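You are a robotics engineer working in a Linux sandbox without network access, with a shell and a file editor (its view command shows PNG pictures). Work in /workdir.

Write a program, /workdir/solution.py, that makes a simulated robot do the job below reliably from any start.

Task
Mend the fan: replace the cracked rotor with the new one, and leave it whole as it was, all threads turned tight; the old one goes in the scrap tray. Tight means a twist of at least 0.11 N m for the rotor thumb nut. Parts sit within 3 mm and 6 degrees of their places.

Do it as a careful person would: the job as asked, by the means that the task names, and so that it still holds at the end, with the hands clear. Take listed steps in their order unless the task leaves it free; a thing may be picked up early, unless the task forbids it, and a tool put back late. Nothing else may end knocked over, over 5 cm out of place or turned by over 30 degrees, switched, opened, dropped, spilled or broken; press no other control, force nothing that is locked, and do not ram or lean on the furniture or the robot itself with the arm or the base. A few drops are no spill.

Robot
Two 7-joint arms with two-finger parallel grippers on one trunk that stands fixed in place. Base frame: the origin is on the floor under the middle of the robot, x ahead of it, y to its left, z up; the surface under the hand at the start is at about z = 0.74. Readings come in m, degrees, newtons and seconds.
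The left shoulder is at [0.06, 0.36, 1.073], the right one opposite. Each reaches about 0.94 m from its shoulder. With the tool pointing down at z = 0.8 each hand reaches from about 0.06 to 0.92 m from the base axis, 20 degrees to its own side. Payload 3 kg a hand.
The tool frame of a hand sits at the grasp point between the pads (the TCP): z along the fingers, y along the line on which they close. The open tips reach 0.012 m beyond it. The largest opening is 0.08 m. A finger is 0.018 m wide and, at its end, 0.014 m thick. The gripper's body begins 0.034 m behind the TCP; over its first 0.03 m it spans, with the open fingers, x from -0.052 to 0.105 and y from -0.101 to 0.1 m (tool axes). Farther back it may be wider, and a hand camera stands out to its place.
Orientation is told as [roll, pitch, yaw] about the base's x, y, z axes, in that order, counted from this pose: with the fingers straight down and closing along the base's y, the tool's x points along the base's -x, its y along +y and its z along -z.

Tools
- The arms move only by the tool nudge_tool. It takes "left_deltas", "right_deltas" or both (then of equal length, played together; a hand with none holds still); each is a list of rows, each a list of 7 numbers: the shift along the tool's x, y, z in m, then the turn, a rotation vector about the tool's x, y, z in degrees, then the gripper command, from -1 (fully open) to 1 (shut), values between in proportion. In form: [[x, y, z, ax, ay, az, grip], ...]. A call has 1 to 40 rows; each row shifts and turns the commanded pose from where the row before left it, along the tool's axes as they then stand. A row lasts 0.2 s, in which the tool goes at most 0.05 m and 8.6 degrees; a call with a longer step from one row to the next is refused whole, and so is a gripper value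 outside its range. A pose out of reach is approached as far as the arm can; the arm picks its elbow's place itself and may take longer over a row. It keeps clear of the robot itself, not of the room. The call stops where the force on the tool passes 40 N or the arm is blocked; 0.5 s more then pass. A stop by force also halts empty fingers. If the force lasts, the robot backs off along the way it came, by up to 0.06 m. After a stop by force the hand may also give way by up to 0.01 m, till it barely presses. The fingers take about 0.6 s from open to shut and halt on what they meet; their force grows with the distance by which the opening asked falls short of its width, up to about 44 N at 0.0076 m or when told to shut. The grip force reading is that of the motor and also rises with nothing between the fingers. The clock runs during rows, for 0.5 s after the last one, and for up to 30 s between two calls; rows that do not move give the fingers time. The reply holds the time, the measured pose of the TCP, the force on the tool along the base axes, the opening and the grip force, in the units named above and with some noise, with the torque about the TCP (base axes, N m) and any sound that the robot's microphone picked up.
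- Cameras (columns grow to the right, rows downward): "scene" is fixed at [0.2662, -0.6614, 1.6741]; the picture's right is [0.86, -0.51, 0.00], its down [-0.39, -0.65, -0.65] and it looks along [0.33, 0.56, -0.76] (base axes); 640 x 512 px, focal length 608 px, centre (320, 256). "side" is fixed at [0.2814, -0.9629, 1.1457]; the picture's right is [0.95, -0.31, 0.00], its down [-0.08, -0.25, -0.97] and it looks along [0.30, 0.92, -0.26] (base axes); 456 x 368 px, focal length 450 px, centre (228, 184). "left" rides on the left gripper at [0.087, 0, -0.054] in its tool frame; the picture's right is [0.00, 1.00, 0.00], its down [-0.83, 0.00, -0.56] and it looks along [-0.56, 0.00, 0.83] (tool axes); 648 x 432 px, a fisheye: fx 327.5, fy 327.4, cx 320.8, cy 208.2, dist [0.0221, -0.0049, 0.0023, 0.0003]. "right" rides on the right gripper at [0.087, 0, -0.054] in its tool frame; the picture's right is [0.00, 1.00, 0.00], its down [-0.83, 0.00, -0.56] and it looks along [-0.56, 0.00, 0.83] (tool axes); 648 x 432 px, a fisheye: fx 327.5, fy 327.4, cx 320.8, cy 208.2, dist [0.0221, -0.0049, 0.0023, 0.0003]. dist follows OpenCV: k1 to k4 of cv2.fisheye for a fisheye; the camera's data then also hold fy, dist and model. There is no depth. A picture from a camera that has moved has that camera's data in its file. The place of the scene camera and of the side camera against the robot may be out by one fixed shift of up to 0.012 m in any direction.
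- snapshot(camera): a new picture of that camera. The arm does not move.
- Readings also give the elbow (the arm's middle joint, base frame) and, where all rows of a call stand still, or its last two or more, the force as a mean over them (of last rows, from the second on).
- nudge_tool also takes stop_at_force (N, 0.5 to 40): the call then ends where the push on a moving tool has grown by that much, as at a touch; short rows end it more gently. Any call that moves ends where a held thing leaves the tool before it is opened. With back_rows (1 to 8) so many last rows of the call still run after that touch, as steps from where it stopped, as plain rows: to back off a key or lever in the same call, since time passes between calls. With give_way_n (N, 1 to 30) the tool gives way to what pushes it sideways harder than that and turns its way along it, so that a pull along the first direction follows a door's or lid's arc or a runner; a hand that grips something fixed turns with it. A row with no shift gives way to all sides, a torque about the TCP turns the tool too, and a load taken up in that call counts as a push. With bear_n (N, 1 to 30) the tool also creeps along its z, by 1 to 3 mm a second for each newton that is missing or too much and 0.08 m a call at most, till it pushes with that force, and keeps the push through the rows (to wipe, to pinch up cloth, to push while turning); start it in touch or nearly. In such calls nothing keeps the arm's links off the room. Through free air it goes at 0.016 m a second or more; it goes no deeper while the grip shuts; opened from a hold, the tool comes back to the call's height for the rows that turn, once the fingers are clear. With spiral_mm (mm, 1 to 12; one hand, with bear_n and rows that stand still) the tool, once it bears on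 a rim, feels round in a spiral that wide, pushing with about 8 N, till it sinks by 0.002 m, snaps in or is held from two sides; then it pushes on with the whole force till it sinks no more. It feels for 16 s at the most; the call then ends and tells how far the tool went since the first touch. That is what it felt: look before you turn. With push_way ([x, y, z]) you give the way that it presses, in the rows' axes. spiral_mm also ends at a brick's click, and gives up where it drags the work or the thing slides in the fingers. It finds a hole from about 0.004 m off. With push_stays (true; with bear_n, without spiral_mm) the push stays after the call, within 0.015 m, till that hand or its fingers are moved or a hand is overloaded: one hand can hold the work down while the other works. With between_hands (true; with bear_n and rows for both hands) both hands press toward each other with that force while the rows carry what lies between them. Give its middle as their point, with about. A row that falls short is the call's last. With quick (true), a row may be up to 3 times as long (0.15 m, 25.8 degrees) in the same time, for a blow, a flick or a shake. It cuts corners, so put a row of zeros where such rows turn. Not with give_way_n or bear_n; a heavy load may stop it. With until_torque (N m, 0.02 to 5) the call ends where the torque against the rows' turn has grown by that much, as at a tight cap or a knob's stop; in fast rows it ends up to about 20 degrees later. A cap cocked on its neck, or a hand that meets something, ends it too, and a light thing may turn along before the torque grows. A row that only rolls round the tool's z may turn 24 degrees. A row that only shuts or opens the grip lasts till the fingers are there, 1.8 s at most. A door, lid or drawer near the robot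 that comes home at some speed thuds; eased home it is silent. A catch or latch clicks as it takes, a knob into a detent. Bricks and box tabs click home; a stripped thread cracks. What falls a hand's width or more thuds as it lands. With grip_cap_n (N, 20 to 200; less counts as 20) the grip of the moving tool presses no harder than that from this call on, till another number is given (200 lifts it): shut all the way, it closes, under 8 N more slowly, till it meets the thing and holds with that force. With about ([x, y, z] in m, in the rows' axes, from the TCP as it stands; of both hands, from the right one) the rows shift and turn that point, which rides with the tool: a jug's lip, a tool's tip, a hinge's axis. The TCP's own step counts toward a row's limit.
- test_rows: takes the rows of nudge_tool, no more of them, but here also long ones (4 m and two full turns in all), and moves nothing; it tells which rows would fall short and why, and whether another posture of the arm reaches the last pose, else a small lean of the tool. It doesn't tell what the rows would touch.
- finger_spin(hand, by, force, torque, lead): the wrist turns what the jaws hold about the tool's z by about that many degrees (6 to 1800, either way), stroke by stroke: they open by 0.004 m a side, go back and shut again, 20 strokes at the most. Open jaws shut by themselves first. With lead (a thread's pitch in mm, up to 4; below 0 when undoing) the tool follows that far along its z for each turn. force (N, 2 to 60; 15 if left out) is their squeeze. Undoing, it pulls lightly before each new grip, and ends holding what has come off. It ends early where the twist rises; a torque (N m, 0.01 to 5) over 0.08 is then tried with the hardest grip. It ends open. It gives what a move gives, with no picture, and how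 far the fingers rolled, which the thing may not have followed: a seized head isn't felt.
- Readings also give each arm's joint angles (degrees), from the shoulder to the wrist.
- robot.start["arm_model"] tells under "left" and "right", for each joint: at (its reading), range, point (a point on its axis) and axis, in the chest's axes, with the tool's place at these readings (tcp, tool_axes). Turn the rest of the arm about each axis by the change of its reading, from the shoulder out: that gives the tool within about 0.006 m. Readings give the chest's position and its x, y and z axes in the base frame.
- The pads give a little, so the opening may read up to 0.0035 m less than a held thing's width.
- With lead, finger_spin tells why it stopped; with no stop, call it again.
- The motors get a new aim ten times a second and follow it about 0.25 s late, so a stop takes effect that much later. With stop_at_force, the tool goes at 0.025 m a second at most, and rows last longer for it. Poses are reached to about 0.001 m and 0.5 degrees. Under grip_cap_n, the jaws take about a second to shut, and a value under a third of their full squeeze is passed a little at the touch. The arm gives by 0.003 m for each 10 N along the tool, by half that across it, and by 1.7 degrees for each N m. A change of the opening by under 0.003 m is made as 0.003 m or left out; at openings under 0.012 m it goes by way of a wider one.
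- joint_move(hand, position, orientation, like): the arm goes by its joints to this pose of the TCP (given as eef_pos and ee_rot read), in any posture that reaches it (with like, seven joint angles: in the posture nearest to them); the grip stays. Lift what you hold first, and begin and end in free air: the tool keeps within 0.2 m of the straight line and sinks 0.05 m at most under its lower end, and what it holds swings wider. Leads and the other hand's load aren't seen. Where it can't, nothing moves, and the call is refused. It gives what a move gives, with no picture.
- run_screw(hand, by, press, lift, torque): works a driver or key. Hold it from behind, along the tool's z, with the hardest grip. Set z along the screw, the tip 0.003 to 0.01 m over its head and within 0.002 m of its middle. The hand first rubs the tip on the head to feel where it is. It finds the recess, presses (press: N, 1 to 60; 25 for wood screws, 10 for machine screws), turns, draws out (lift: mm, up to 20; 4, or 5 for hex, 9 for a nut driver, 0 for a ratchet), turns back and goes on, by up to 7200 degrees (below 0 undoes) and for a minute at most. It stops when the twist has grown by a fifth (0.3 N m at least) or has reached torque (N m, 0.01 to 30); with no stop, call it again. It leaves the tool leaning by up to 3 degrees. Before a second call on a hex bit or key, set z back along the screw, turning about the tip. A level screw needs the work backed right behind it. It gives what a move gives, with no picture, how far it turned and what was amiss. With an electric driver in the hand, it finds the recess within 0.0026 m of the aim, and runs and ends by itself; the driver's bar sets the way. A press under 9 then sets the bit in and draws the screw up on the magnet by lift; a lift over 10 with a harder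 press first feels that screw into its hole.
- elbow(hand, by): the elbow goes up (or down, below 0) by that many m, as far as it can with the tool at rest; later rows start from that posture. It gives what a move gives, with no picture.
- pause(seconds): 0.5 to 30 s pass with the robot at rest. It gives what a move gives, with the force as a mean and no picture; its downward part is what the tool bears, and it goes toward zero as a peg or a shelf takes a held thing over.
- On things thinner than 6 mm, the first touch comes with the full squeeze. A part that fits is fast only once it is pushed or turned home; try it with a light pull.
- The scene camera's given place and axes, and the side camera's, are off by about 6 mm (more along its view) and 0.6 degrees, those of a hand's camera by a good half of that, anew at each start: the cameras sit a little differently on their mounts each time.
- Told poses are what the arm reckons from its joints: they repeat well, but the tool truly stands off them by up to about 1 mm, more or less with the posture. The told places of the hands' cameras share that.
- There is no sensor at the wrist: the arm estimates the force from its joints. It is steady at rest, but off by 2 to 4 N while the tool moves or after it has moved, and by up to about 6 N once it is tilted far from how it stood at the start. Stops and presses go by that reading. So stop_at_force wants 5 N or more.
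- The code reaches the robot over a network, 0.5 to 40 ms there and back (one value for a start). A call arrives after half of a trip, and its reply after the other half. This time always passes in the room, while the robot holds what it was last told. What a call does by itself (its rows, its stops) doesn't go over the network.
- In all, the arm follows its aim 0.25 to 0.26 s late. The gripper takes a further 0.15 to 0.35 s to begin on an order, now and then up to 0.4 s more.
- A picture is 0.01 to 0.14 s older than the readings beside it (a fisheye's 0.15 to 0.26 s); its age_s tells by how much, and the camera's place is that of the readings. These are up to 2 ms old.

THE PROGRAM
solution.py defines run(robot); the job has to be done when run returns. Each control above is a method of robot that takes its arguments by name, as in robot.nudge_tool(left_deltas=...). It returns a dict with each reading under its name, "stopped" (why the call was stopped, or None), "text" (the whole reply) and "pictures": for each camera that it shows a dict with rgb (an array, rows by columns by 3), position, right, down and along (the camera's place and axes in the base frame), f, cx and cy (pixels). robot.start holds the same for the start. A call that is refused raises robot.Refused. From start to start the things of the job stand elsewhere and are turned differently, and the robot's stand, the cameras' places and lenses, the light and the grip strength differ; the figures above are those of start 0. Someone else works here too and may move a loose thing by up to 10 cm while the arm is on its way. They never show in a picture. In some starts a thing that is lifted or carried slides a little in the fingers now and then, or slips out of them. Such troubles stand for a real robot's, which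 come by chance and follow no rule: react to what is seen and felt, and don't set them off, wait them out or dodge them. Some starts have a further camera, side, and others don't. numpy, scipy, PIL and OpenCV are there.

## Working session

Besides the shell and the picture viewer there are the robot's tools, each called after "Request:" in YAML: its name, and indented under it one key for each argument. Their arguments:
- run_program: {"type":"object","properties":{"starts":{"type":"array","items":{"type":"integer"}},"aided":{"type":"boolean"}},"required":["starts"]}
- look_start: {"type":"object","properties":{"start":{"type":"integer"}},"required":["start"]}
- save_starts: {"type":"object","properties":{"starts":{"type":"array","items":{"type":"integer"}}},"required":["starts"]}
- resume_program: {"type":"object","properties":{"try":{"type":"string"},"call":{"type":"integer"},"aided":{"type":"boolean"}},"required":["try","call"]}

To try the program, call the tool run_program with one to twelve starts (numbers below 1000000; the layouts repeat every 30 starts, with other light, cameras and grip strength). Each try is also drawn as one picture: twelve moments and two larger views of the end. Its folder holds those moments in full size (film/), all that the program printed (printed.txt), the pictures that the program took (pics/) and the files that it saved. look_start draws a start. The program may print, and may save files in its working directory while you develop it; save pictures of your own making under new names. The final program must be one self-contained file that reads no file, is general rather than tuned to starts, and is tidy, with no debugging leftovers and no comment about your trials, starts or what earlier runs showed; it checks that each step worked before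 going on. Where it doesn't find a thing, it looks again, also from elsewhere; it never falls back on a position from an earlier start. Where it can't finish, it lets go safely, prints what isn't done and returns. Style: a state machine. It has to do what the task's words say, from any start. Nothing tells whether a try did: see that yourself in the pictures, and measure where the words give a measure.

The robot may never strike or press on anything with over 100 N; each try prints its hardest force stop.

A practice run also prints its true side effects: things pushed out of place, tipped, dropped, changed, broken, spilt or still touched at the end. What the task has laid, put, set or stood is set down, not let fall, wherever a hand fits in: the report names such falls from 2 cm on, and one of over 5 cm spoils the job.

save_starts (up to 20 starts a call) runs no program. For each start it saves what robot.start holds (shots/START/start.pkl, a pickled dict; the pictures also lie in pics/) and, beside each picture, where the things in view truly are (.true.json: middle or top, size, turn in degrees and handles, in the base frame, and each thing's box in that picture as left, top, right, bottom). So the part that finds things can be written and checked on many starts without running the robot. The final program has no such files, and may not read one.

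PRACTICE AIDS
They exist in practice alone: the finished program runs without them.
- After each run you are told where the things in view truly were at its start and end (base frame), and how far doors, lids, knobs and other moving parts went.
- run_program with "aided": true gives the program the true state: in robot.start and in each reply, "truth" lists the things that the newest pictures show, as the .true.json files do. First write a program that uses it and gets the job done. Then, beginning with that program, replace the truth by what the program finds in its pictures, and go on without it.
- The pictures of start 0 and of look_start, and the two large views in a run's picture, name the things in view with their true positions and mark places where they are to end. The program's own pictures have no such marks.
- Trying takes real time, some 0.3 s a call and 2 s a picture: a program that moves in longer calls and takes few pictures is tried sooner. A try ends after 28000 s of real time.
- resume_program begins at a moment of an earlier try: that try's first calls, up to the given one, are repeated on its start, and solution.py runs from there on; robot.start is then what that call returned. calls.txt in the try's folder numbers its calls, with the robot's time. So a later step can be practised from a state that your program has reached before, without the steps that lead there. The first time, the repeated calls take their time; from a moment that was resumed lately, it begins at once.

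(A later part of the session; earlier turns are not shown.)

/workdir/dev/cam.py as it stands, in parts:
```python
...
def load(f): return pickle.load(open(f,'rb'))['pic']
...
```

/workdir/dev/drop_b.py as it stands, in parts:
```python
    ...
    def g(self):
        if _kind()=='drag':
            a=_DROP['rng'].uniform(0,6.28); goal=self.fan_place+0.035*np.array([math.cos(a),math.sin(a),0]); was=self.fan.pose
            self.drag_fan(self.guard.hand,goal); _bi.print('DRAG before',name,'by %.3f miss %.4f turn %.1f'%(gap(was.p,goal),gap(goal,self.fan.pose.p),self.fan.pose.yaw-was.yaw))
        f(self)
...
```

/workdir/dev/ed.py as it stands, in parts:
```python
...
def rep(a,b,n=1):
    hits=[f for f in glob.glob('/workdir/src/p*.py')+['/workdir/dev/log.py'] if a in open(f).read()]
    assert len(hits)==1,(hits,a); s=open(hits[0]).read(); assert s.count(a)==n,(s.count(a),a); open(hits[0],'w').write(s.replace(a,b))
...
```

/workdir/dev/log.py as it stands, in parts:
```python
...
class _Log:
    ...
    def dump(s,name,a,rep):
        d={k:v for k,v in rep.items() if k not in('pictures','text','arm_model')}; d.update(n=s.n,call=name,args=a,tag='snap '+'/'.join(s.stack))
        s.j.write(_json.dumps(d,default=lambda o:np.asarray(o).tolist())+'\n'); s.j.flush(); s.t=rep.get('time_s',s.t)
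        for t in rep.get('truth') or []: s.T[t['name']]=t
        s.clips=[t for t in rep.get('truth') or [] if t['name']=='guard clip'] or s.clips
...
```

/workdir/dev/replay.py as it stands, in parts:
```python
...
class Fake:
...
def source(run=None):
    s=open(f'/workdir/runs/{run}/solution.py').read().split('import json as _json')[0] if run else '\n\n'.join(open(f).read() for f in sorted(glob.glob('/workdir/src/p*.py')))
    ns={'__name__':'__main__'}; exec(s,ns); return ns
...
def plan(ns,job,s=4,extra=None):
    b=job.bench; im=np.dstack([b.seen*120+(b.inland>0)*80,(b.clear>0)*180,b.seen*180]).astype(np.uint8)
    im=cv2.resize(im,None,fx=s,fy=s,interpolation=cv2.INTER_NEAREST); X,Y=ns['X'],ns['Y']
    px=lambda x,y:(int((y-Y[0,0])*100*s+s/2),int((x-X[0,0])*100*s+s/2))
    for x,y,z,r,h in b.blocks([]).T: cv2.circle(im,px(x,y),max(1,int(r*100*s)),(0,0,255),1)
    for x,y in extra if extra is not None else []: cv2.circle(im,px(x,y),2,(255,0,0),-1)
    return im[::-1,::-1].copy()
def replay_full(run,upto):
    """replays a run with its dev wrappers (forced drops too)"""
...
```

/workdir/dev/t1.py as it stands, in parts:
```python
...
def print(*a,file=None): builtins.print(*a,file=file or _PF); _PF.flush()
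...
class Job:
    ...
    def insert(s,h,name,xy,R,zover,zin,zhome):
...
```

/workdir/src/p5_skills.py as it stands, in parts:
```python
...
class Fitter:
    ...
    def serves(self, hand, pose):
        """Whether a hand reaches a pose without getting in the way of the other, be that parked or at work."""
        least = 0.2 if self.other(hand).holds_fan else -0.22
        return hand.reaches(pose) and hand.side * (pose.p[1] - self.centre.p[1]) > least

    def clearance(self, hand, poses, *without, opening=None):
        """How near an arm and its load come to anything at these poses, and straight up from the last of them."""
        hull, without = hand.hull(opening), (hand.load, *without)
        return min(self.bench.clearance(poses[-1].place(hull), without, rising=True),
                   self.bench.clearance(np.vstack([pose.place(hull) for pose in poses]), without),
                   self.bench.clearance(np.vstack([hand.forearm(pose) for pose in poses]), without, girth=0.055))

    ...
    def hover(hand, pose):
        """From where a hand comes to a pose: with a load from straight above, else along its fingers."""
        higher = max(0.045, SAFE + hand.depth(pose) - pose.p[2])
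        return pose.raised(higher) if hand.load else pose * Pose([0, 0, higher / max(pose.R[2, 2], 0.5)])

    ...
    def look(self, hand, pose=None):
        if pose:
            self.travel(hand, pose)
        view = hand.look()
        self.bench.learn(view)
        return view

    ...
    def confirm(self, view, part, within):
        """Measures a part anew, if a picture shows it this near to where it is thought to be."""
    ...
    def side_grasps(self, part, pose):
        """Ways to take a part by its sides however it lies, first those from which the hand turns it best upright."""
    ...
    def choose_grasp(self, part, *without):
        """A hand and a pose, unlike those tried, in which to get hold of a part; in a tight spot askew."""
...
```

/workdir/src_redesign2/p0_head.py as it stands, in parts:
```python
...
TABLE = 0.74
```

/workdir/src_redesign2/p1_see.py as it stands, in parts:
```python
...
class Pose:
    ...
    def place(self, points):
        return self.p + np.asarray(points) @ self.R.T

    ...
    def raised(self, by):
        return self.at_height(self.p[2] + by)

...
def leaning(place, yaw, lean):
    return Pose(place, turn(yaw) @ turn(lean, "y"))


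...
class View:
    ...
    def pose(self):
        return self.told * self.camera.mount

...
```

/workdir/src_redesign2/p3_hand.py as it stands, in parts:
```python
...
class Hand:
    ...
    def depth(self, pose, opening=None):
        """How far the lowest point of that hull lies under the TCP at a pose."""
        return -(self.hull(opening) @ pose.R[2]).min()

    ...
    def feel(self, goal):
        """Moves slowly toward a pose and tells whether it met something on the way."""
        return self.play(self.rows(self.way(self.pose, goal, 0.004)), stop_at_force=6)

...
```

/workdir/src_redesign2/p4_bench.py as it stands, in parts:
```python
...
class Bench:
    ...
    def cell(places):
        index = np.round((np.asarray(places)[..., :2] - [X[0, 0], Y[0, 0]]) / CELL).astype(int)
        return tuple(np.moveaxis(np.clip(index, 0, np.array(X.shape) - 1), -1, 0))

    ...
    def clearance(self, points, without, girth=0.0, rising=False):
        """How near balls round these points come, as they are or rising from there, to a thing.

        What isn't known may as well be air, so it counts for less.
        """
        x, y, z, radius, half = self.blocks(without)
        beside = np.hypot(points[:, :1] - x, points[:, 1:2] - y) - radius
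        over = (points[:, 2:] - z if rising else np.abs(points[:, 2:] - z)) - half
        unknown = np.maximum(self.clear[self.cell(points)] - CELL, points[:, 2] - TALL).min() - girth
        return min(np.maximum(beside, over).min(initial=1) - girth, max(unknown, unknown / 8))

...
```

```bash
cd /workdir && sed -n 1,330p src/p5_skills.py
```

```text
# ---------------------------------------------------------------- handling things

LOOKOUT = TALL + 0.05
NOSE_DOWN, NOSE_UP = 45, -25  # how far a hand can lean with its fingertips at the table
PITCH = 1.25  # of the nut's thread, in mm
FAN_PLAY = 0.04  # how far the fan may be drawn from its place


def best_lean(held):
    """The lean of a hand in which what it holds comes nearest to standing, or else to lying flat."""
    if abs(held.R[1, 2]) > 0.4 or held.tilt < 1:
        return 0
    lean = lean_of(held)
    goal = 0 if NOSE_UP - 28 < -lean < NOSE_DOWN + 28 else math.copysign(90, lean)
    return np.clip(goal - lean, NOSE_UP, NOSE_DOWN)


def tilt_left(held):
    return (leaning([0, 0, 0], 0, best_lean(held)) * held).tilt


def alike(a, b):
    return gap(a.p, b.p) < 0.01 and Rotation.from_matrix(a.R.T @ b.R).magnitude() < math.radians(25)


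class Fitter:
    """Both hands, what they know of the things, and the moves that the steps are made of."""

    def __init__(self, robot):
        readings = dict(robot.start)
        self.hands = [Hand(robot, name, readings) for name in ("right", "left")]
        self.fan, self.guard, self.nut, self.tray = make_fan(), make_guard(), make_nut(), make_tray()
        self.old, self.new = make_rotor("cracked rotor", "tan", True), make_rotor("new rotor", "blue", False)
        self.clips = [make_clip(hand) for hand in self.hands]
        self.parts = [*self.clips, self.guard, self.nut, self.old, self.new]
        self.bench = Bench([self.fan, self.tray, *self.parts])
        self.fan_place = None  # where the fan was found

    # getting about

    def other(self, hand):
        return self.hands[hand is self.hands[0]]

    @property
    def centre(self):
        """The middle of the work: at the fan, or ahead of the robot while the fan isn't found."""
        return upright(self.fan.pose.p if self.fan.pose else (0.52, 0), TABLE)

    def serves(self, hand, pose):
        """Whether a hand reaches a pose without getting in the way of the other, be that parked or at work."""
        least = 0.2 if self.other(hand).holds_fan else -0.22
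        return hand.reaches(pose) and hand.side * (pose.p[1] - self.centre.p[1]) > least

    def clearance(self, hand, poses, *without, opening=None):
        """How near an arm and its load come to anything at these poses, and straight up from the last of them."""
        hull, without = hand.hull(opening), (hand.load, *without)
        return min(self.bench.clearance(poses[-1].place(hull), without, rising=True),
                   self.bench.clearance(np.vstack([pose.place(hull) for pose in poses]), without),
                   self.bench.clearance(np.vstack([hand.forearm(pose) for pose in poses]), without, girth=0.055))

    def home(self, hand):
        x, y, _ = self.centre.p
        return upright((min(x, 0.5), y + 0.48 * hand.side), LOOKOUT)

    def cross(self, hand, goal):
        """Takes a hand to a pose, over whatever stands between."""
        if not hand.misses(goal, 0.003, 1):
            return
        if hand.twisted:
            hand.untwist(self.home(hand).p)
        start = hand.pose
        lowest = max(min(start.p[2], goal.p[2]), SAFE + hand.depth(start))
        for level in np.arange(lowest, max(lowest, LOOKOUT) + 0.01, 0.01):
            ends = [pose.at_height(max(pose.p[2], level)) for pose in (start, goal)]
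            if self.clearance(hand, hand.way(*ends)) > 0.015 or not hand.reaches(ends[1].raised(0.01)):
                break
        for pose in ends:
            if hand.misses(pose, 0.003, 1):
                hand.move(pose)
        hand.raise_elbow()
        if hand.misses(goal, 0.003, 1):
            hand.move(goal)

    def park(self, hand):
        """Takes a hand out of the way, unless it holds something."""
        if hand.opening:
            self.cross(hand, self.home(hand))

    def travel(self, hand, goal):
        self.park(self.other(hand))
        self.cross(hand, goal)

    @staticmethod
    def hover(hand, pose):
        """From where a hand comes to a pose: with a load from straight above, else along its fingers."""
        higher = max(0.045, SAFE + hand.depth(pose) - pose.p[2])
        return pose.raised(higher) if hand.load else pose * Pose([0, 0, higher / max(pose.R[2, 2], 0.5)])

    # looking

    def look(self, hand, pose=None):
        if pose:
            self.travel(hand, pose)
        view = hand.look()
        self.bench.learn(view)
        return view

    def tour(self, hands, stops=4):
        """Pictures from high over the table, one place after another."""
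        for hand in hands:
            for x, y, yaw in ((-0.1, 0.22, 0), (-0.03, 0.48, -90), (0, 0.18, -160), (0.1, 0.3, -30))[:stops]:
                pose = self.centre * upright((x, y * hand.side), LOOKOUT - TABLE, yaw * hand.side)
                if hand.reaches(pose):
                    yield self.look(hand, pose)

    def anywhere(self, view, part, level=TABLE):
        """Places all over the table at which a picture shows a part, each with its share of the outline."""
        guesses = sightings(view, part, self.centre.at_height(level), 0.75)
        fits = [fit_resting(part.shape, guess, [view]) for guess in guesses if self.may_be(part, guess.p)]
        return [(pose, support) for pose, support in fits if support > (0.3 if part.period else 0.25)]

    def nearby(self, view, part, around):
        """Where a picture shows a part that stands at a pose or has been moved from there, if it does."""
        stayed, support = fit_resting(part.shape, around, [view])
        moved = [fit_resting(part.shape, guess, [view]) for guess in sightings(view, part, around, 0.12)[:2]]
        pose, support = best([(stayed, support + 0.05)] + moved)
        return pose if support > part.least + 0.05 else None

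    def confirm(self, view, part, within):
        """Measures a part anew, if a picture shows it this near to where it is thought to be."""
        shape, least = (KNOB, 0.15) if part is self.guard else (part.shape, part.least)
        pose, support = fit_resting(shape, part.pose, [view])
        if support < least or gap(pose.p, part.pose.p) > within:
            return False
        part.pose = pose
        return True

    def fan_as_it_is(self):
        if not self.guard.seated:
            return self.fan
        clips = [piece for clip in self.clips if clip.seated for piece in placed(clip.shape, clip.seat)]
        return replace(self.fan, shape=self.guard.shape + clips)

    def place_fan(self, pose):
        for part in self.parts:
            if part.seated:
                part.pose = pose * (self.fan.pose.inverse() * part.pose if part.pose else part.seat)
        self.fan.pose = pose

    def fan_stays(self, view):
        """Measures the fan anew and tells whether it stands where it stood."""
        before = self.fan.pose
        pose = self.nearby(view, self.fan_as_it_is(), before)
        if pose:
            self.place_fan(pose)
        return pose is not None and gap(pose.p, before.p) < 0.01

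    def find_fan(self):
        for view in self.tour(self.hands[::-1]):
            for pose, _ in self.anywhere(view, self.fan_as_it_is(), RIM):
                self.place_fan(pose)
                self.bench.account_for(self.fan)
                self.fan_place = pose.p
                return
        raise Trouble("the fan is not to be seen")

    def see_fan(self, hand):
        """Goes over the fan with an empty hand and measures it."""
        for attempt in range(4):
            view = self.look(hand, self.fan.pose.raised(0.105 if self.guard.seated else 0.075))
            if self.fan_stays(view):
                return view
            if attempt == 1:
                self.find_fan()
        raise Trouble("the fan can't be measured")

    def calibrate(self, hand):
        """Learns how a camera sits on its mount from the knob and the clips, seen from four sides."""
        self.see_fan(hand)
        views = [self.look(hand, self.fan.pose * upright((0, 0), 0.105, yaw * hand.side)) for yaw in (45, 0, -50, -120)]
        shape = [piece for piece in self.fan_as_it_is().shape if piece.colour != "pale"]
        pose, support = fit(shape, self.fan.pose, views, (0.01, 0.01, 0), (0, 0, 5), reach=16, learn=True)
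        if support < 0.5:
            hand.camera.mount = Pose([0, 0, 0])
            raise Trouble(f"the {hand.name} camera's pictures of the fan disagree")
        hand.camera.doubt *= 0
        self.place_fan(pose)

    def viewpoints(self, hand, part, around):
        """Up to three poses, well apart, from which a hand's camera has a free view of a place."""
        target = around.place(part.middle)
        see_through = [part, self.fan] if in_cage(around) else [part]
        heights = 0.12 + 0.6 * part.radius + np.array([0, 0.06, 0.12, 0.18])
        poses = []
        for height, yaw in itertools.product(heights, sorted(range(-180, 180, 30), key=abs)):
            pose = upright(target, around.p[2] + height, around.yaw + yaw) * Pose([-0.05, 0, 0])
            sight = np.linspace(pose.place([-0.087, 0, 0.054]), target + [0, 0, 0.03], 20)
            if (len(poses) < 3 and all(abs(wrap(pose.yaw - other.yaw)) > 45 for other in poses)
                    and self.serves(hand, pose) and self.clearance(hand, [pose]) > 0.02
                    and self.bench.clearance(sight, see_through) > -0.003):
                poses.append(pose)
        return poses

    def may_be(self, part, places):
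        """Whether places lie over the table and apart from the part's twin."""
        twins = [twin for twin in self.clips if part in self.clips and twin is not part]
        apart = [np.linalg.norm(places - twin.pose.place(twin.middle), axis=-1) > 0.016 for twin in twins]
        return np.all([self.bench.bears(places), *apart], 0)

    def make_out(self, part, views, around):
        """The pose in which pictures show a part, however it lies, if they do."""
        if part is self.tray:
            return self.nearby(views[0], part, around)
        guesses = sightings(views[0], part, around.at_height(TABLE), 0.12)[:2] + [self.fan.pose * part.seat]
        guesses += hunches(part, views, around, partial(self.may_be, part))
        fits = [fit_fallen(part, guess, views) for guess in guesses]
        if part is self.guard:
            fits = [(pose, support) for pose, support in fits if fit_resting(KNOB, pose, views)[1] > 0.4]
        pose, support = best((pose, support) for pose, support in fits if self.may_be(part, pose.place(part.middle)))
        return part.turned_toward(pose, around.yaw) if support > part.least + 0.12 else None

    def examine(self, part, around):
        """Looks closely at a place from several sides and tells whether the part is about there."""
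        around = upright(around.place(part.middle), CAGE if in_cage(around) else TABLE, around.yaw)
        choices = [(hand, self.viewpoints(hand, part, around)) for hand in (part.hand, self.other(part.hand))]
        hand, poses = max(choices, key=lambda choice: min(len(choice[1]), 2))
        views = [self.look(hand, pose) for pose in poses[:1 if part is self.tray else 3]]
        pose = views and self.make_out(part, views, around)
        if pose:
            part.seated = self.on_shaft(part, pose)
            part.pose = (self.fan.pose * part.seat).at_height(pose.p[2]) if part.seated and not part.period else pose
        return bool(pose)

    def on_shaft(self, part, pose):
        """Whether a part at this pose is on its shaft or pin, if not quite home."""
        off = part.seat and (self.fan.pose * part.seat).inverse() * pose
        return bool(off and math.hypot(*off.p[:2]) < 0.008 and abs(off.p[2]) < part.entry + 0.006 and off.tilt < 12)

    def likely_places(self, part):
        """Where to look for a thing: where it was, under that, on the fan, all over the table, and round the fan."""
        if part.pose:
            yield from (part.pose, part.pose.at_height(TABLE))
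        yield self.fan.pose
        for view in self.tour((part.hand, self.other(part.hand))):
            yield from (guess for guess, _ in self.anywhere(view, part))
        yield from (self.centre * Pose(place) for place in circle(0.17, count=4))

    def locate(self, part):
        for around in self.likely_places(part):
            if self.examine(part, around) and (gap(around.p, part.pose.p) < 0.04 or self.examine(part, part.pose)):
                return
        raise Trouble(f"the {part.name} is not to be seen")

    def regard(self, hand):
        """Looks how the load sits between the fingers."""
        view = self.look(hand)
        hand.held = hand.pose.inverse() * fit_held(hand.load, hand.pose, hand.held, view)[0]
        return view

    # taking

    def straddle(self, hand, part, pose):
        """Brings the open jaws round a part; backs off and tells so if the part isn't there."""
        offset = part.pose.inverse() * pose
        hand.opening = part.opening
        hover = self.hover(hand, pose)
        if not self.confirm(self.look(hand, hover), part, 0.012):
            return False
        before = math.inf
        while pose.p[2] + 0.003 < hand.pose.p[2] < before - 0.002:  # the force reading may stop it in free air
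            before = hand.pose.p[2]
            hand.feel(part.pose * offset)
        deep_enough = hand.pose.p[2] < pose.p[2] + (0.006 if part.caged else 0.003)
        if deep_enough and (self.confirm(self.look(hand), part, 0.004) or part.caged):
            hand.settle((part.pose * offset).at_height(hand.pose.p[2]))
            return True
        hand.move(hover, 0.015)
        return False

    def grasp(self, hand, part, pose):
        """Shuts a hand on a part and tells whether it has it."""
        if not self.straddle(hand, part, pose):
            return False
        hand.jaws(0)
        askew = abs(pose.R[:, 1] @ part.pose.R[:, 2]) > 0.4
        if abs(hand.width - part.width) < 0.004 or askew and hand.width > 0.015:
            self.confirm(self.look(hand), part, 0.008)
            return True
        hand.jaws(part.opening)
        hand.move(self.hover(hand, pose), 0.015)
        return False

    def pick_up(self, hand, part, pose):
        """Grips a loose part and draws it back the way that the hand came, and out from under the fan's cage."""
        if not self.grasp(hand, part, pose):
            return False
        back = self.hover(hand, hand.pose)
        hand.take(part)
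        hand.move(back, 0.015)
        under = self.fan.radius + part.radius - gap(back.p, self.centre.p)
        if under > 0 and not part.caged:
            hand.move(Pose(back.p + under * unit((back.p - self.centre.p) * [1, 1, 0]), back.R), 0.015)
        return True

    def square_grasp(self, part, pose, margin):
        """How a part's own hand takes it squarely, if it stands free on the bare table at this pose."""
        if pose.tilt > 1 or pose.p[2] > TABLE + 0.001 or gap(pose.p, self.tray.pose.p) < TRAY_HALF:
            return None
        yaws = sorted((wrap(yaw) for yaw in range(0, 360, part.period or 15)), key=abs)
        grasps = (pose * upright((0, 0), part.grasp, yaw) for yaw in yaws)
        return next((grasp for grasp in grasps if self.gets_at(part.hand, part, grasp, margin)), None)

    def side_grasps(self, part, pose):
        """Ways to take a part by its sides however it lies, first those from which the hand turns it best upright."""
        lies = 10 < pose.tilt < 170
        yaws = pose.heading + np.arange(0, 360, 180 if lies else 30)
        if part.period:
            place = pose.place([0, 0, part.grasp])
            return [leaning(place, yaw, lean_of(upright((0, 0), 0, -yaw) * pose) + lean)
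                    for lean in (0, NOSE_UP, -NOSE_UP) for yaw in yaws]
        place = pose.place(part.middle) + [*0.003 * pose.R[:2, 2], 0.003]
        place[2] = max(place[2], pose.place(part.shape[0].points)[:, 2].min() + 0.0157)
        grasps = [leaning(place, yaw, lean).raised(higher)
                  for higher in (0, 0.006 * in_cage(pose)) for lean in (0, 20, NOSE_UP, NOSE_DOWN) for yaw in yaws]
        return sorted(grasps, key=lambda grasp: round(tilt_left(grasp.inverse() * pose) / 15))

    def gets_at(self, hand, part, pose, margin, *without):
        """Whether an open hand can come down on a part, or go up from it, in this pose."""
        hover = self.hover(hand, pose)
        way = [pose, Pose((pose.p + hover.p) / 2, pose.R), hover]
```

```bash
cd /workdir && sed -n 330,600p src/p5_skills.py
```

```text
        way = [pose, Pose((pose.p + hover.p) / 2, pose.R), hover]
        return (self.serves(hand, pose) and hand.reaches(hover)
                and pose.p[2] - hand.depth(pose, part.opening) > TABLE - 0.001
                and self.clearance(hand, way, part, *without, opening=part.opening) > margin
                and (pose.tilt < 10 or hand.can_go(hover, pose)))

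    def choose_grasp(self, part, *without):
        """A hand and a pose, unlike those tried, in which to get hold of a part; in a tight spot askew."""
        sides = self.side_grasps(part, part.pose)
        askew = [leaning(sides[0].p, sides[0].yaw + yaw, lean).raised(higher) * Pose([aside, 0, 0])
                 for aside, higher in ((0, 0.004), (0.005, 0.004), (-0.005, 0.004), (0, 0.007), (-0.005, 0.007))
                 for yaw in (0, 180, 90, 270, 45, 135, 225, 315) for lean in (0, NOSE_UP, NOSE_DOWN) if not part.period]
        for margin, grasps in ((0.015, sides), (0.005, sides), (0, sides), (0, askew), (-0.002, sides + askew)):
            for hand, grasp in itertools.product((part.hand, self.other(part.hand)), grasps):
                fresh = not any(alike(grasp, other) for other in part.tried)
                if fresh and self.gets_at(hand, part, grasp, margin, *without):
                    return hand, grasp
        return None

    def make_ready(self, part):
        """Sees to it that a loose part stands upright where its own hand gets at it; gives the pose to take it in."""
        for _ in range(8):
            self.locate(part)
            square = self.square_grasp(part, part.pose, 0.015) or self.square_grasp(part, part.pose, 0.006)
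            if square or part.seated:
                return square
            choice = self.choose_grasp(part)
            if not choice:
                self.make_room(part)
                continue
            hand, grasp = choice
            part.tried.append(grasp)
            if self.pick_up(hand, part, grasp):
                self.put_aside(hand)
        raise Trouble(f"the {part.name} can't be stood up")

    def make_room(self, part):
        """Takes away the rotor or the guard that keeps the hands from a part, or draws the fan's cage off it."""
        for other in (self.old, self.new, self.guard):
            free = not other.seated or part is self.nut
            if free and not part.period and self.choose_grasp(part, other):
                self.locate(other)
                self.take(other)
                self.put_aside(other.hand)
                return
        part.tried.clear()
        aside = self.fan_place + FAN_PLAY * unit((self.fan_place - part.pose.p) * [1, 1, 0])
        if part.caged or gap(part.pose.p, self.fan_place) > 0.2 or gap(aside, self.fan.pose.p) < 0.015:
            raise Trouble(f"there is no way to get at the {part.name}")
        self.drag_fan(self.guard.hand, aside)

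    def drag_fan(self, hand, place):
        """Slides the fan over the table by the topmost thing on its axis."""
        self.see_fan(hand)
        tops = [part.pose.p[2] + part.grasp for part in (self.guard, self.nut, self.old, self.new) if part.seated]
        grip = self.fan.pose.at_height(max(tops, default=RIM + 0.02))
        hand.opening = self.guard.opening
        hand.feel(grip)
        if hand.pose.p[2] < grip.p[2] + 0.003:
            hand.jaws(0)
            hand.move(Pose(place, grip.R).at_height(hand.pose.p[2]), 0.004)
        self.withdraw(hand)
        self.see_fan(hand)

    def fetch(self, part):
        for _ in range(4):
            grasp = self.make_ready(part)
            if grasp and self.pick_up(part.hand, part, grasp):
                return
        raise Trouble(f"the {part.name} can't be picked up")

    def steady(self, hand):
        """Holds the fan down by the knob of its guard, leaning away to leave room for the other arm."""
        self.see_fan(hand)
        pose = self.guard.pose * leaning([0, 0, self.guard.grasp + 0.0015], -90 * hand.side, -14)
        if not self.grasp(hand, self.guard, pose):
            raise Trouble("the knob can't be gripped")
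        hand.play(hand.rest(8), bear_n=24, push_way=(-hand.TOOL @ hand.pose.R[2]).tolist(), push_stays=True)

    def beside_pin(self, clip):
        """Where a hand waits, turned as it works on its clip, while the other is at the knob."""
        return self.fan.pose * clip.seat * Pose([-0.11, 0, 0.06])

    def centre_on_nut(self, hand):
        """Sets the open jaws straight round the nut and gives the nut's height over its seat."""
        hand.opening = self.nut.opening
        view = self.look(hand)
        self.fan_stays(view)
        seat = self.fan.pose * self.nut.seat
        guess = seat.at_height(hand.pose.p[2] - self.nut.grasp)
        pose, support = best(fit(self.nut.shape, guess.raised(up), [view], (0.0003, 0.0003, 0.004)) for up in (-0.004, 0, 0.004))
        if support < 0.25:
            raise Trouble("the thumb nut is not on the shaft")
        self.nut.pose = seat.at_height(pose.p[2])
        hand.settle(self.nut.pose.raised(self.nut.grasp))
        return pose.p[2] - seat.p[2]

    def spin_nut(self, hand, by, **options):
        """Turns the nut stroke by stroke and gives what the robot says of it."""
        hand.load, self.nut.seated = None, True
        return hand.call("finger_spin", hand=hand.name, by=by, lead=math.copysign(PITCH, by), **options)["text"]

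    def unscrew(self, hand):
        """A nut that rests at the thread's start drags the fan if it is undone there, so no call begins there."""
        for _ in range(7):
            height = self.centre_on_nut(hand)
            if height > 0.0055:
                self.spin_nut(hand, 360, torque=0.16)
            if "come off" in self.spin_nut(hand, -1440 if height > 0.0035 else -720):
                hand.jaws(0)
                self.nut.pose = hand.pose * Pose([0, 0, -self.nut.grasp])
                return
        raise Trouble("the thumb nut won't come off")

    def take_off(self, part):
        """Takes a part off the fan. For a clip, the other hand stays on the knob."""
        hand = part.hand
        if part in self.clips:
            self.steady(self.other(hand))
            self.travel(hand, self.beside_pin(part))
        elif self.sits(part, part.pose):
            self.see_fan(hand)
        reach = self.straddle if part is self.nut else self.grasp
        if not reach(hand, part, part.pose * Pose([0, 0, part.grasp])):
            raise Trouble(f"the {part.name} can't be gripped on the fan")
        if part is self.nut:
            self.unscrew(hand)
        hand.take(part)
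        self.lift_clear(hand)
        if part in self.clips:
            hand.move(self.beside_pin(part))

    def take(self, part):
        if part.seated:
            self.take_off(part)
        else:
            self.fetch(part)

    # putting

    def lower(self, hand, level):
        """Lowers a load till it meets something, and gives the height over a level at which it does."""
        for _ in range(2):
            hand.feel(hand.pose.at_height(level + hand.depth(hand.pose) - 0.005))
            if hand.pose.p[2] - hand.depth(hand.pose) < level + 0.003:
                break
            self.regard(hand)
        return hand.pose.p[2] - hand.depth(hand.pose) - level

    def withdraw(self, hand):
        hand.let_go()
        hand.rise(0.05)

    def set_down(self, hand, level):
        """Stands the load on what lies under it, if that is at the level expected."""
        start = hand.pose
        if self.lower(hand, level) > 0.005:
            hand.move(start, 0.015)
            return False
        self.withdraw(hand)
        return True

    def free_places(self, hand, part):
        """Places to set a part down, the best first: bare, away from the fan and the edges, and in easy reach."""
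        x, y = X - self.centre.p[0], Y - self.centre.p[1]
        inland = np.min([self.bench.inland, x + 0.23, 0.68 - np.abs(y)], 0)
        room = np.minimum(self.bench.room([part]), inland)
        for item, user in [(self.guard, self.guard.hand)] * self.guard.seated + [(part, hand)]:
            spare = room - item.radius
            merit = np.minimum(spare, 0.1) + 0.4 * np.minimum(inland - item.radius, 0.2)
            merit += np.minimum(0.7 * np.hypot(x, y), 0.19 + 0.2 * item.radius) - 0.1 * np.hypot(x, y)
            for arm in {user, item.hand}:
                strain = np.abs(np.hypot(X - arm.shoulder[0], Y - arm.shoulder[1]) - 0.53) - 0.1
                merit -= np.maximum(strain, 0) + 0.5 * np.maximum(0.2 - arm.side * y, 0)
            cells = np.argsort(np.where(spare > 0.005, -merit, np.inf), axis=None)[:np.sum(spare > 0.005)]
            if len(cells):
                room = np.minimum(room, np.hypot(X - X.flat[cells[0]], Y - Y.flat[cells[0]]) - item.radius)
        return np.column_stack([X.flat[cells], Y.flat[cells]])[:2000:7]

    def choose_place(self, hand, spurned):
        """A pose in which to set the load down: where its own hand gets at it, or where it can be stood up next."""
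        part, lean = hand.load, best_lean(hand.held)
        yaws = sorted(range(-180, 180, 15), key=abs)
        for margin, place, yaw in itertools.product((0.02, 0.008, -0.002), self.free_places(hand, part), yaws):
            pose = leaning([*place, TABLE], hand.pose.yaw + yaw, lean)
            pose = pose.raised(hand.depth(pose))
            if any(gap(place, other) < 0.08 for other in spurned) or not self.gets_at(hand, part, pose, margin):
                continue
            left = part.on_table(pose * hand.held)
            if left.tilt < 45:
                if self.square_grasp(part, left, margin):
                    return pose
            elif any(self.gets_at(hand, part, grasp, margin + 0.015) for grasp in self.side_grasps(part, left)[:2]):
                return pose
        raise Trouble(f"there is no room for the {part.name}")

    def put_aside(self, hand):
        """Stands the load on a free part of the table."""
        spurned = []
        for _ in range(3):
            pose = self.choose_place(hand, spurned)
            self.travel(hand, self.hover(hand, pose))
            self.regard(hand)
            if self.set_down(hand, TABLE):
                return
            spurned.append(pose.p)
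        raise Trouble(f"the {hand.load.name} can't be set down")

    def over_seat(self, hand, height):
        return (self.fan.pose * hand.load.seat).raised(height) * hand.held.inverse()

    def aim(self, hand):
        """Measures the load and its seat in one picture, and tells whether the fan has stayed where it was."""
        view = self.regard(hand)
        if hand.load not in self.clips:
            return self.fan_stays(view)
        pose, support = fit([tab(hand.side, -0.0045, 0.004)], self.fan.pose, [view], (0.003, 0.003, 0))
        if support > 0.25:
            self.place_fan(pose)
        return support > 0.25

    def sits(self, part, pose, rest=0.0):
        """Whether a part at this pose is on its seat, or at this height straight over it."""
        off = (self.fan.pose * part.seat).raised(rest).inverse() * pose
        twist = wrap(off.yaw, 180) if part is self.guard else 0
        play = 0.003 if part is self.nut else 0.004
        return math.hypot(*off.p[:2]) < 0.003 and abs(off.p[2]) < play and off.tilt < 2.5 and abs(twist) < 2

    def offer(self, hand, rest=0.0):
        """Lowers the load over its shaft or pins till it rests at this height over its seat."""
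        part = hand.load
        for attempt in range(7):
            self.travel(hand, self.over_seat(hand, part.entry + 0.025))
            if not self.aim(hand):
                continue
            hand.settle(self.over_seat(hand, part.entry + 0.006))
            level = (self.fan.pose * part.seat).p[2] + rest
            if self.lower(hand, level) > 0.003 and attempt % 2 and part is not self.guard:
                hand.play(hand.rest(8), bear_n=8, spiral_mm=4)
                self.lower(hand, level)
            if part is self.nut:
                hand.wriggle()
                self.fan_stays(self.look(hand))
            self.regard(hand)
            if self.sits(part, hand.pose * hand.held, rest):
                return
            self.lift_clear(hand)
        raise Trouble(f"the {part.name} won't go on")

    def lift_clear(self, hand):
        """Draws the load straight up off its shaft or pins."""
        height = self.over_seat(hand, hand.load.entry + 0.015).p[2]
        hand.move(hand.pose.at_height(max(height, hand.pose.p[2] + 0.01)), 0.004)

    def leave_on_fan(self, hand):
        part = hand.load
        self.withdraw(hand)
        part.seated = True
```

```bash
cd /workdir && cp src_redesign2/p5_skills.py src/p5_skills.py && cat dev/ed.py dev/replay.py dev/drop_b.py dev/sum.py && grep -n "" runs/034_start12/printed.txt | tail -12
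```

```text
import glob
def rep(a,b,n=1):
    hits=[f for f in glob.glob('/workdir/src/p*.py')+['/workdir/dev/log.py'] if a in open(f).read()]
    assert len(hits)==1,(hits,a); s=open(hits[0]).read(); assert s.count(a)==n,(s.count(a),a); open(hits[0],'w').write(s.replace(a,b))
def cut(first,until,b):
    """replaces from `first` up to (not including) `until`; until=None: to the end of the file"""
    hits=[f for f in glob.glob('/workdir/src/p*.py') if first in open(f).read()]
    assert len(hits)==1,(hits,first); s=open(hits[0]).read(); assert s.count(first)==1,first; i=s.index(first); j=len(s) if until is None else s.index(until,i+1)
    open(hits[0],'w').write(s[:i]+b+s[j:])
"""replay(run, upto, src=None): runs the run's own program (or the current source) against its log; gives namespace, job"""
import json,glob,re,os,pickle,numpy as np,cv2
from data import pic
class Stop(Exception): pass
class Fake:
    class Refused(Exception): pass
    def __init__(s,run,upto):
        d=f'/workdir/runs/{run}'; s.L=[json.loads(l) for l in open(d+'/log.jsonl')]; s.n=0; s.upto=upto; s.text={}; s.T={}; s.clips=[]; s.npic=0
        for l in open(d+'/log.txt'):
            if l.startswith('! '): n,t=l[2:].split(' ',1); s.text[int(n)]=s.text.get(int(n),'')+t
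        s.files=[f for f in sorted(glob.glob(d+'/pics/*.png'),key=lambda f:int(f.split('/')[-1].split('_')[0])) if '/000_' not in f]
        s.start=dict(s.L[0]); s.start['arm_model']=pickle.load(open('/workdir/shots/17/start.pkl','rb'))['arm_model']; s.by={r['n']:r for r in s.L}
    def __getattr__(s,name):
        def call(**k):
            if s.n>=s.upto: raise Stop
            s.n+=1; r=dict(s.by[s.n]); assert r['call']==name,(s.n,r['call'],name)
            r['text']=s.text.get(s.n,'')
            for t in r.get('truth') or []: s.T[t['name']]=t
            s.clips=[t for t in r.get('truth') or [] if t['name']=='guard clip'] or s.clips
            if name=='snapshot': r['pictures']={k['camera']:pic(s.files[s.npic])}; s.npic+=1
            return r
        return call
def source(run=None):
    s=open(f'/workdir/runs/{run}/solution.py').read().split('import json as _json')[0] if run else '\n\n'.join(open(f).read() for f in sorted(glob.glob('/workdir/src/p*.py')))
    ns={'__name__':'__main__'}; exec(s,ns); return ns
def replay(run,upto,hook=None):
    ns=source(run); robot=Fake(run,upto); job=ns['Job'](robot); job.views=[]
    look=ns['Hand'].look
    def spy(h):
        v=look(h); v.n=robot.n; v.pic=robot.npic; v.hand=h.pose; v.name=h.name; v.T=dict(robot.T); v.clips=robot.clips
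        if hook: hook(ns,job,h,v)
        job.views=(job.views+[v])[-6:]; return v
    ns['Hand'].look=spy
    try: job.run()
    except Stop: pass
    return ns,job,robot
def plan(ns,job,s=4,extra=None):
    b=job.bench; im=np.dstack([b.seen*120+(b.inland>0)*80,(b.clear>0)*180,b.seen*180]).astype(np.uint8)
    im=cv2.resize(im,None,fx=s,fy=s,interpolation=cv2.INTER_NEAREST); X,Y=ns['X'],ns['Y']
    px=lambda x,y:(int((y-Y[0,0])*100*s+s/2),int((x-X[0,0])*100*s+s/2))
    for x,y,z,r,h in b.blocks([]).T: cv2.circle(im,px(x,y),max(1,int(r*100*s)),(0,0,255),1)
    for x,y in extra if extra is not None else []: cv2.circle(im,px(x,y),2,(255,0,0),-1)
    return im[::-1,::-1].copy()
def replay_full(run,upto):
    """replays a run with its dev wrappers (forced drops too)"""
    os.makedirs('/tmp/rp',exist_ok=True); cwd=os.getcwd(); os.chdir('/tmp/rp')
    ns={'__name__':'__main__'}; exec(open(f'/workdir/runs/{run}/solution.py').read(),ns); robot=Fake(run,upto); keep={}
    init=ns['Job'].__init__
    def spy(s,r): init(s,r); keep['job']=s
    ns['Job'].__init__=spy; ns['_LOG']=ns['_Log'](robot)
    try: ns['_run'](ns['_LOG'])
    except Stop: pass
    os.chdir(cwd); return ns,keep['job'],robot
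_SALT='b'; _MOST=2; _CALM=0
_KIND=[]
def _kind():
    if not _KIND:
        job=_DROP['job']; r=_random.Random(repr(job.hands[0].posture)); _KIND.append(r.choice(['clip','clip','clip','nut','rotor','rotor','rotor','guard','drag','drag','drag'])); _bi.print('KIND',_KIND[0])
    return _KIND[0]
def _chance(kind,near,z,name):
    if kind!=_kind(): return 0
    lo,hi,p={'clip':(0.12,0.15,0.6),'nut':(0.095,0.125,0.7),'rotor':(0.15,0.19,0.7),'guard':(0.17,0.22,0.6)}[kind]
    return p if lo<near<hi and _DROP['n']<1 and (kind!='clip' or near>0.125) else 0
def _dragging(name):
    f=getattr(Job,name)
    def g(self):
        if _kind()=='drag':
            a=_DROP['rng'].uniform(0,6.28); goal=self.fan_place+0.035*np.array([math.cos(a),math.sin(a),0]); was=self.fan.pose
            self.drag_fan(self.guard.hand,goal); _bi.print('DRAG before',name,'by %.3f miss %.4f turn %.1f'%(gap(was.p,goal),gap(goal,self.fan.pose.p),self.fan.pose.yaw-was.yaw))
        f(self)
    setattr(Job,name,g)
for _n in('lift_guard','undo_nut','scrap_rotor','fit_rotor'): _dragging(_n)
"""usage: sum.py runs...  -> short summary of dev logs"""
import sys,re
for run in sys.argv[1:]:
    L=open(run+'/log.txt').read().split('\n'); out=[]; last=''
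    for l in L:
        if 'TROUBLE' in l:
            m=l.split('TROUBLE')[1].split(' sup')[0].strip()
            if m!=last: out.append(l.lstrip('# ')[:130])
            last=m
        elif l.startswith('>'): last=''
        elif l.startswith('!') and re.search(r'leant|thud|crack|left the tool|blocked|its limit|passed',l): out.append(l[:130])
        elif re.search(r'(confirm|examine|grasp|aim|set_down|straddle).*-> False|nearby.*-> None',l): out.append(l.lstrip('# ')[:110])
        elif l.startswith(('Traceback','  File','Key','Type','Value','Attr','Index')): out.append(l[:150])
    print('==',run,open(run+'/printed.txt').read().strip().split('\n')[-2:]); print('\n'.join('   '+o for o in out[:25]))
2:DROP right clip at r 0.15 z 0.96 -> [0.648, -0.352, 0.749] r 0.38 tilt 90
3:Trouble trying to push the clips on: the right hand has lost its hold.
4:Trouble trying to put things in order: there is no way to get at the right clip.
5:Trouble trying to put things in order: there is no way to get at the right clip.
6:Trouble trying to put things in order: there is no way to get at the right clip.
7:Trouble trying to put things in order: there is no way to get at the right clip.
8:Trouble trying to put things in order: there is no way to get at the right clip.
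9:Trouble trying to put things in order: there is no way to get at the right clip.
10:Trouble trying to put things in order: there is no way to get at the right clip.
11:Trouble trying to put things in order: there is no way to get at the right clip.
12:Not done: push the clips on; check the work.
13:calls 567 pics 138 t 1117.6 cpu 110
```

```bash
cd /workdir && python - <<'E'
import sys; sys.path.insert(0,'/workdir/dev')
from ed import *
rep('''        for _ in range(2):
            if hand.pose.p[2] > pose.p[2] + 0.003:
                hand.feel(part.pose * offset)
''','''        before = math.inf
        while pose.p[2] + 0.003 < hand.pose.p[2] < before - 0.002:  # the force reading may stop it in free air
            before = hand.pose.p[2]
            hand.feel(part.pose * offset)
''')
rep('''        if deep_enough and (self.confirm(self.look(hand), part, 0.004) or part.caged):''',
'''        half_hidden = part.caged or not (part.seated or part.period)
        if deep_enough and (self.confirm(self.look(hand), part, 0.004) or half_hidden):''')
s=open('dev/drop_b.py').read().split('def _dragging')[0].replace(",'drag','drag','drag'","")
open('dev/drop_b.py','w').write(s)
E
cd dev && grep -n "no way" ../runs/034_start12/log.txt | head -2 && cat drop.py
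```

```text
1224:#  make_room TROUBLE there is no way to get at the right clip 
1225:# make_ready TROUBLE there is no way to get at the right clip 

# ---- dev only: forced drops
import random as _random
_DROP=dict(rng=None,n=0)
_play=Hand.play
def _dropping(self,rows,**o):
    D=_DROP; job=D['job']
    if D['rng'] is None: D['rng']=_random.Random(repr(self.robot.start['left_joint angles'])+repr(self.robot.start['right_eef_pos'])+_SALT)
    if self.load and not o and D['n']<_MOST and D.get('calm',0)<=_LOG.t and len(rows)<=40:
        P=self.pose
        for i,r in enumerate(rows):
            step=np.linalg.norm(r[:3]); P=P.stepped(np.r_[Hand.TOOL@r[:3],np.radians(Hand.TOOL@r[3:6])],P.R)
            near=gap(P.p,job.fan.pose.p); kind=self.load.name.split()[-1]
            if step>0.003 and P.p[2]>TABLE+0.04 and D['rng'].random()<_chance(kind,near,P.p[2],self.load.name):
                D['n']+=1; D['calm']=_LOG.t+_CALM
                cutrows=[list(x) for x in rows[:i+3]]
                for x in cutrows[i:]: x[6]=max(1-2*(self.width+0.02)/0.08,-1)
                self.call('nudge_tool',**{f'{self.name}_deltas':cutrows})
                self.call('nudge_tool',**{f'{self.name}_deltas':self.rest(1)})
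                rep=_LOG.r.pause(seconds=1.5); _LOG.n+=1; _LOG.dump('pause',{},rep); self.load.pose=self.pose*self.held
                t=_true(self.load)
                msg=f'DROP {self.load.name} at r {near:.2f} z {P.p[2]:.2f} -> '+(f'{np.round(t[0],3).tolist()} r {gap(t[0],job.fan.pose.p):.2f} tilt {t[3]}' if t else 'unseen')
                _LOG.say('#',msg); _bi.print(msg)
                if self.lost_load: raise Trouble(f"the {self.name} hand has lost its hold")
                return False
    return _play(self,rows,**o)
Hand.play=_dropping
_init=Job.__init__
def _init2(self,robot): _init(self,robot); _DROP['job']=self
Job.__init__=_init2
TRIES=9
```

```bash
cd /workdir/dev && sed -n 1212,1226p ../runs/034_start12/log.txt | cut -c1-200
```

```text
> 493 snaps camer=right pic116
> 494 nudge right=(16, [-0.0042, -0.0718, -0.0002, -0.1049, 0.0999, -120.1696], -0.25) 
>   t 984.2 r [0.6187, -0.3933, 1.0473] [0.1, -0.2, 60.2] F [-0.9, 4.3, 0.4] Mz 0.11 w 0.0503 j7 -63.1
> 495 nudge right=(2, [0.0, 0.0, 0.0, 0.0, 0.0, 0.0], -0.25) 
>   t 985.2 r [0.6185, -0.393, 1.0472] [0.1, -0.2, 60.0] F [-0.5, 3.3, 0.5] Mz 0.07 w 0.0503 j7 -62.9
> 496 snaps camer=right pic117
#   examine -> True (0.6549 -0.3477 0.7485 y31.3 t90.0) err -1.7 -0.9 10.5 truetilt 90 sup 1.00 pic117
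#  square_grasp right clip -> None   pic117
#  square_grasp right clip -> None   pic117
#  choose_grasp right clip -> None   pic117
#  make_room right clip [call 496 t 985.2]
#   choose_grasp right clip cracked rotor -> None   pic117
#  make_room TROUBLE there is no way to get at the right clip 
# make_ready TROUBLE there is no way to get at the right clip 
#recover TROUBLE there is no way to get at the right clip 
```

```bash
cd /workdir/dev && cat > /tmp/t12.py <<'E'
import sys; sys.path.insert(0,'/workdir/dev')
from replay import *
import pickle
ns,job,robot=replay_full('034_start12',496)
np=ns['np']
part=job.clips[0]
print(part.pose.p,part.pose.heading, robot.T.get('leaflet') or list(robot.T))
b=job.bench
d=dict(seen=b.seen,inland=b.inland,clear=b.clear,poses={t.name:(t.pose.p,t.pose.R,getattr(t,'seated',0)) for t in b.things},readings={k:v for k,v in job.hands[0].readings.items() if k not in('pictures',)})
pickle.dump(d,open('/tmp/s12.pkl','wb'))
im=plan(ns,job,5); cv2.imwrite('/tmp/plan12.png',im)
E
time python /tmp/t12.py 2>&1 | tail -5
```

```text
KIND clip
DROP right clip at r 0.15 z 0.96 -> [0.648, -0.352, 0.749] r 0.38 tilt 90
Trouble trying to push the clips on: the right hand has lost its hold.
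Trouble trying to put things in order: there is no way to get at the right clip.
[ 0.65489182 -0.34766078  0.7485    ] -148.69678542301003 {'name': 'leaflet', 'centre': [0.775, -0.33, 0.873], 'size': [0.42, 0.193, 0.265], 'yaw': -87.0, 'tilt': 0, 'foot_top_z': [0.74, 1.005]}
real	1m2.072s
user	1m1.274s
sys	0m1.021s
```

View /tmp/plan12.png

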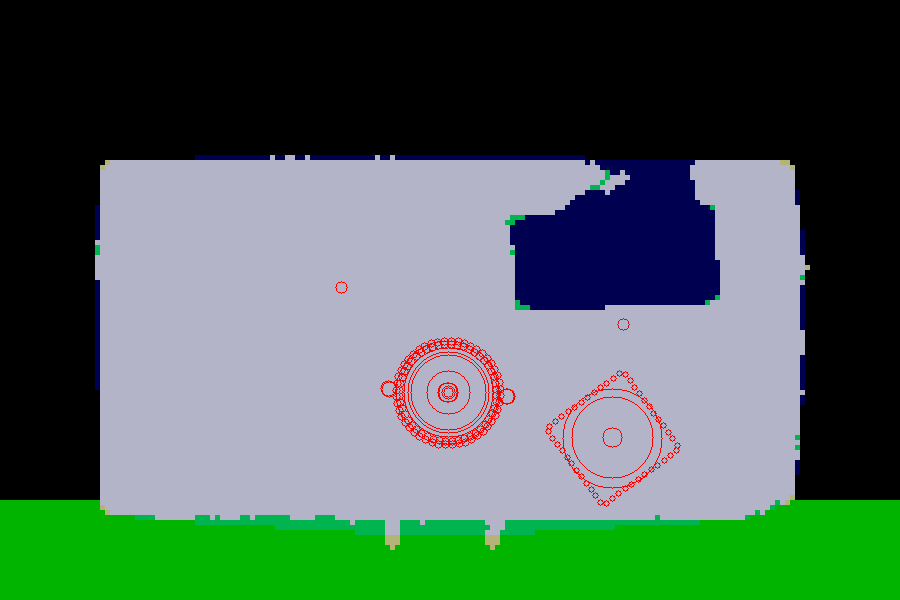

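```bash
cd /workdir/dev && python - <<'E'
import sys; sys.path.insert(0,'/workdir/dev')
from ed import *
rep('max(unknown, unknown / 8)','max(unknown, unknown / 16)')
E
cat > /tmp/t12b.py <<'E'
import sys; sys.path.insert(0,'/workdir/dev')
from replay import *
import pickle,time
ns=source(); robot=Fake('034_start12',0); job=ns['Job'](robot); d=pickle.load(open('/tmp/s12.pkl','rb'))
b=job.bench; b.seen,b.inland,b.clear=d['seen'],d['inland'],d['clear']
for t in b.things:
    p,R,s=d['poses'][t.name]; t.pose=ns['Pose'](p,R); t.seated=s
job.hands[0].readings.update(d['readings']); ns['Hand'].can_go=lambda *a:True
part=job.clips[0]
t=time.time(); c=job.choose_grasp(part); print(time.time()-t)
if c: h,g=c; print(h.name,g.p,g.yaw,g.tilt,g.heading, job.clearance(h,[g],part,opening=part.opening))
E
python /tmp/t12b.py; cat tgrasp.py | head -40
```

```text
1.5794191360473633
import sys; sys.path.insert(0,'/workdir/dev')
from replay import *; import time
ns=source(); globals().update({k:v for k,v in ns.items() if not k.startswith('__')})
Hand.can_go=lambda s,p:True
def mk(fx,name,stage):
    job=Job(Fake('030_start19',0)); fan=upright((fx,0),RIM); job.place_fan(fan)
    job.tray.pose=upright((fx,-0.33),TABLE); job.new.pose=upright((fx,0.33),TABLE)
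    job.bench.note(((X>fx-0.25)&(X<fx+0.48)&(abs(Y)<0.7)).astype(np.uint8))
    job.old.hand=job.tray.hand=job.hands[0]; job.new.hand=job.guard.hand=job.nut.hand=job.hands[1]
    part=next(p for p in job.parts if p.name==name)
    for p in job.parts[:stage]: p.seated=False; p.pose=upright((fx+0.4,0.6),TABLE)
    part.seated=False
    return job,part
W=lambda job,part:[job.new] if part is not job.new else []
def show(job,part,pose,label):
    part.pose=pose; t=time.time(); sq=job.square_grasp(part,pose,0.006); h,g=(None,None) if sq else job.choose_grasp(part,[],*W(job,part)) or (None,None)
    return label+':'+('sq' if sq else f"{h.name[0]}{g.yaw:.0f}/{lean_of(upright((0,0),0,-g.yaw)*g):.0f}" if h else 'NO')+(f'({time.time()-t:.0f}s)' if time.time()-t>3 else '')
for fx in (0.46,0.7):
    job,part=mk(fx,'new rotor',5)
    print(fx,'hang',*[show(job,part,Pose([fx+0.016*math.cos(a),0.016*math.sin(a),0.8928],turn(math.degrees(a))@turn(45,'y')),str(round(math.degrees(a)))) for a in np.radians([0,90,180,270])])
    for name,stage,rs in (('cracked rotor',5,(0.125,0.14,0.16)),('guard',3,(0.15,0.18)),('left clip',2,(0.10,0.12,0.14,0.16))):
        job,part=mk(fx,name,stage)
        for r in rs: print(fx,name,r,*[show(job,part,upright((fx+r*math.cos(a),r*math.sin(a)),TABLE),str(round(math.degrees(a)))) for a in np.radians([0,45,90,180,225,270])])
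    job,part=mk(fx,'thumb nut',5)
    for r in (0.05,0.07):
        print(fx,'nut',r,*[show(job,part,leaning([fx,r,0.864],hd,t)*Pose(-part.middle),f'{hd}/{t}') for hd,t in ((0,0),(0,40),(45,40),(90,40),(270,40),(0,90),(90,90))])
```

```bash
cd /workdir/dev && cat >> /tmp/t12b.py <<'E'
globals().update({k:v for k,v in ns.items() if not k.startswith('__')})
hand=job.hands[0]; sides=job.side_grasps(part,part.pose)
print(b.clear[b.cell(part.pose.p)])
for yaw in range(0,360,45):
  out=[]
  for lean in (0,-25,20,45):
    g=leaning(sides[0].p,sides[0].yaw+yaw,lean).raised(0.004); hv=job.hover(hand,g); way=[g,hv]
    hull=hand.hull(part.opening); pts=np.vstack([w.place(hull) for w in way])
    out.append('%d:%d %.3f low %.3f'%(lean,job.serves(hand,g),b.clear[b.cell(pts)].min(),g.p[2]-hand.depth(g,part.opening)-TABLE))
  print(round(g.yaw),out)
E
python /tmp/t12b.py
```

```text
1.6686959266662598
0.04
31 ['0:1 -0.060 low 0.007', '-25:1 -0.040 low 0.005', '20:1 -0.120 low 0.005', '45:1 -0.120 low 0.005']
76 ['0:1 -0.070 low 0.007', '-25:1 -0.070 low 0.005', '20:1 -0.100 low 0.005', '45:1 -0.100 low 0.005']
121 ['0:1 -0.100 low 0.007', '-25:1 -0.120 low 0.005', '20:1 -0.090 low 0.005', '45:1 -0.080 low 0.005']
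166 ['0:1 -0.098 low 0.007', '-25:1 -0.122 low 0.005', '20:1 -0.080 low 0.005', '45:1 -0.050 low 0.005']
-149 ['0:0 -0.110 low 0.007', '-25:0 -0.120 low 0.005', '20:0 -0.090 low 0.005', '45:0 -0.060 low 0.005']
-104 ['0:0 -0.098 low 0.007', '-25:0 -0.100 low 0.005', '20:0 -0.086 low 0.005', '45:0 -0.070 low 0.005']
-59 ['0:1 -0.080 low 0.007', '-25:1 -0.070 low 0.005', '20:1 -0.110 low 0.005', '45:1 -0.120 low 0.005']
-14 ['0:1 -0.050 low 0.007', '-25:1 -0.030 low 0.005', '20:1 -0.108 low 0.005', '45:1 -0.120 low 0.005']
```

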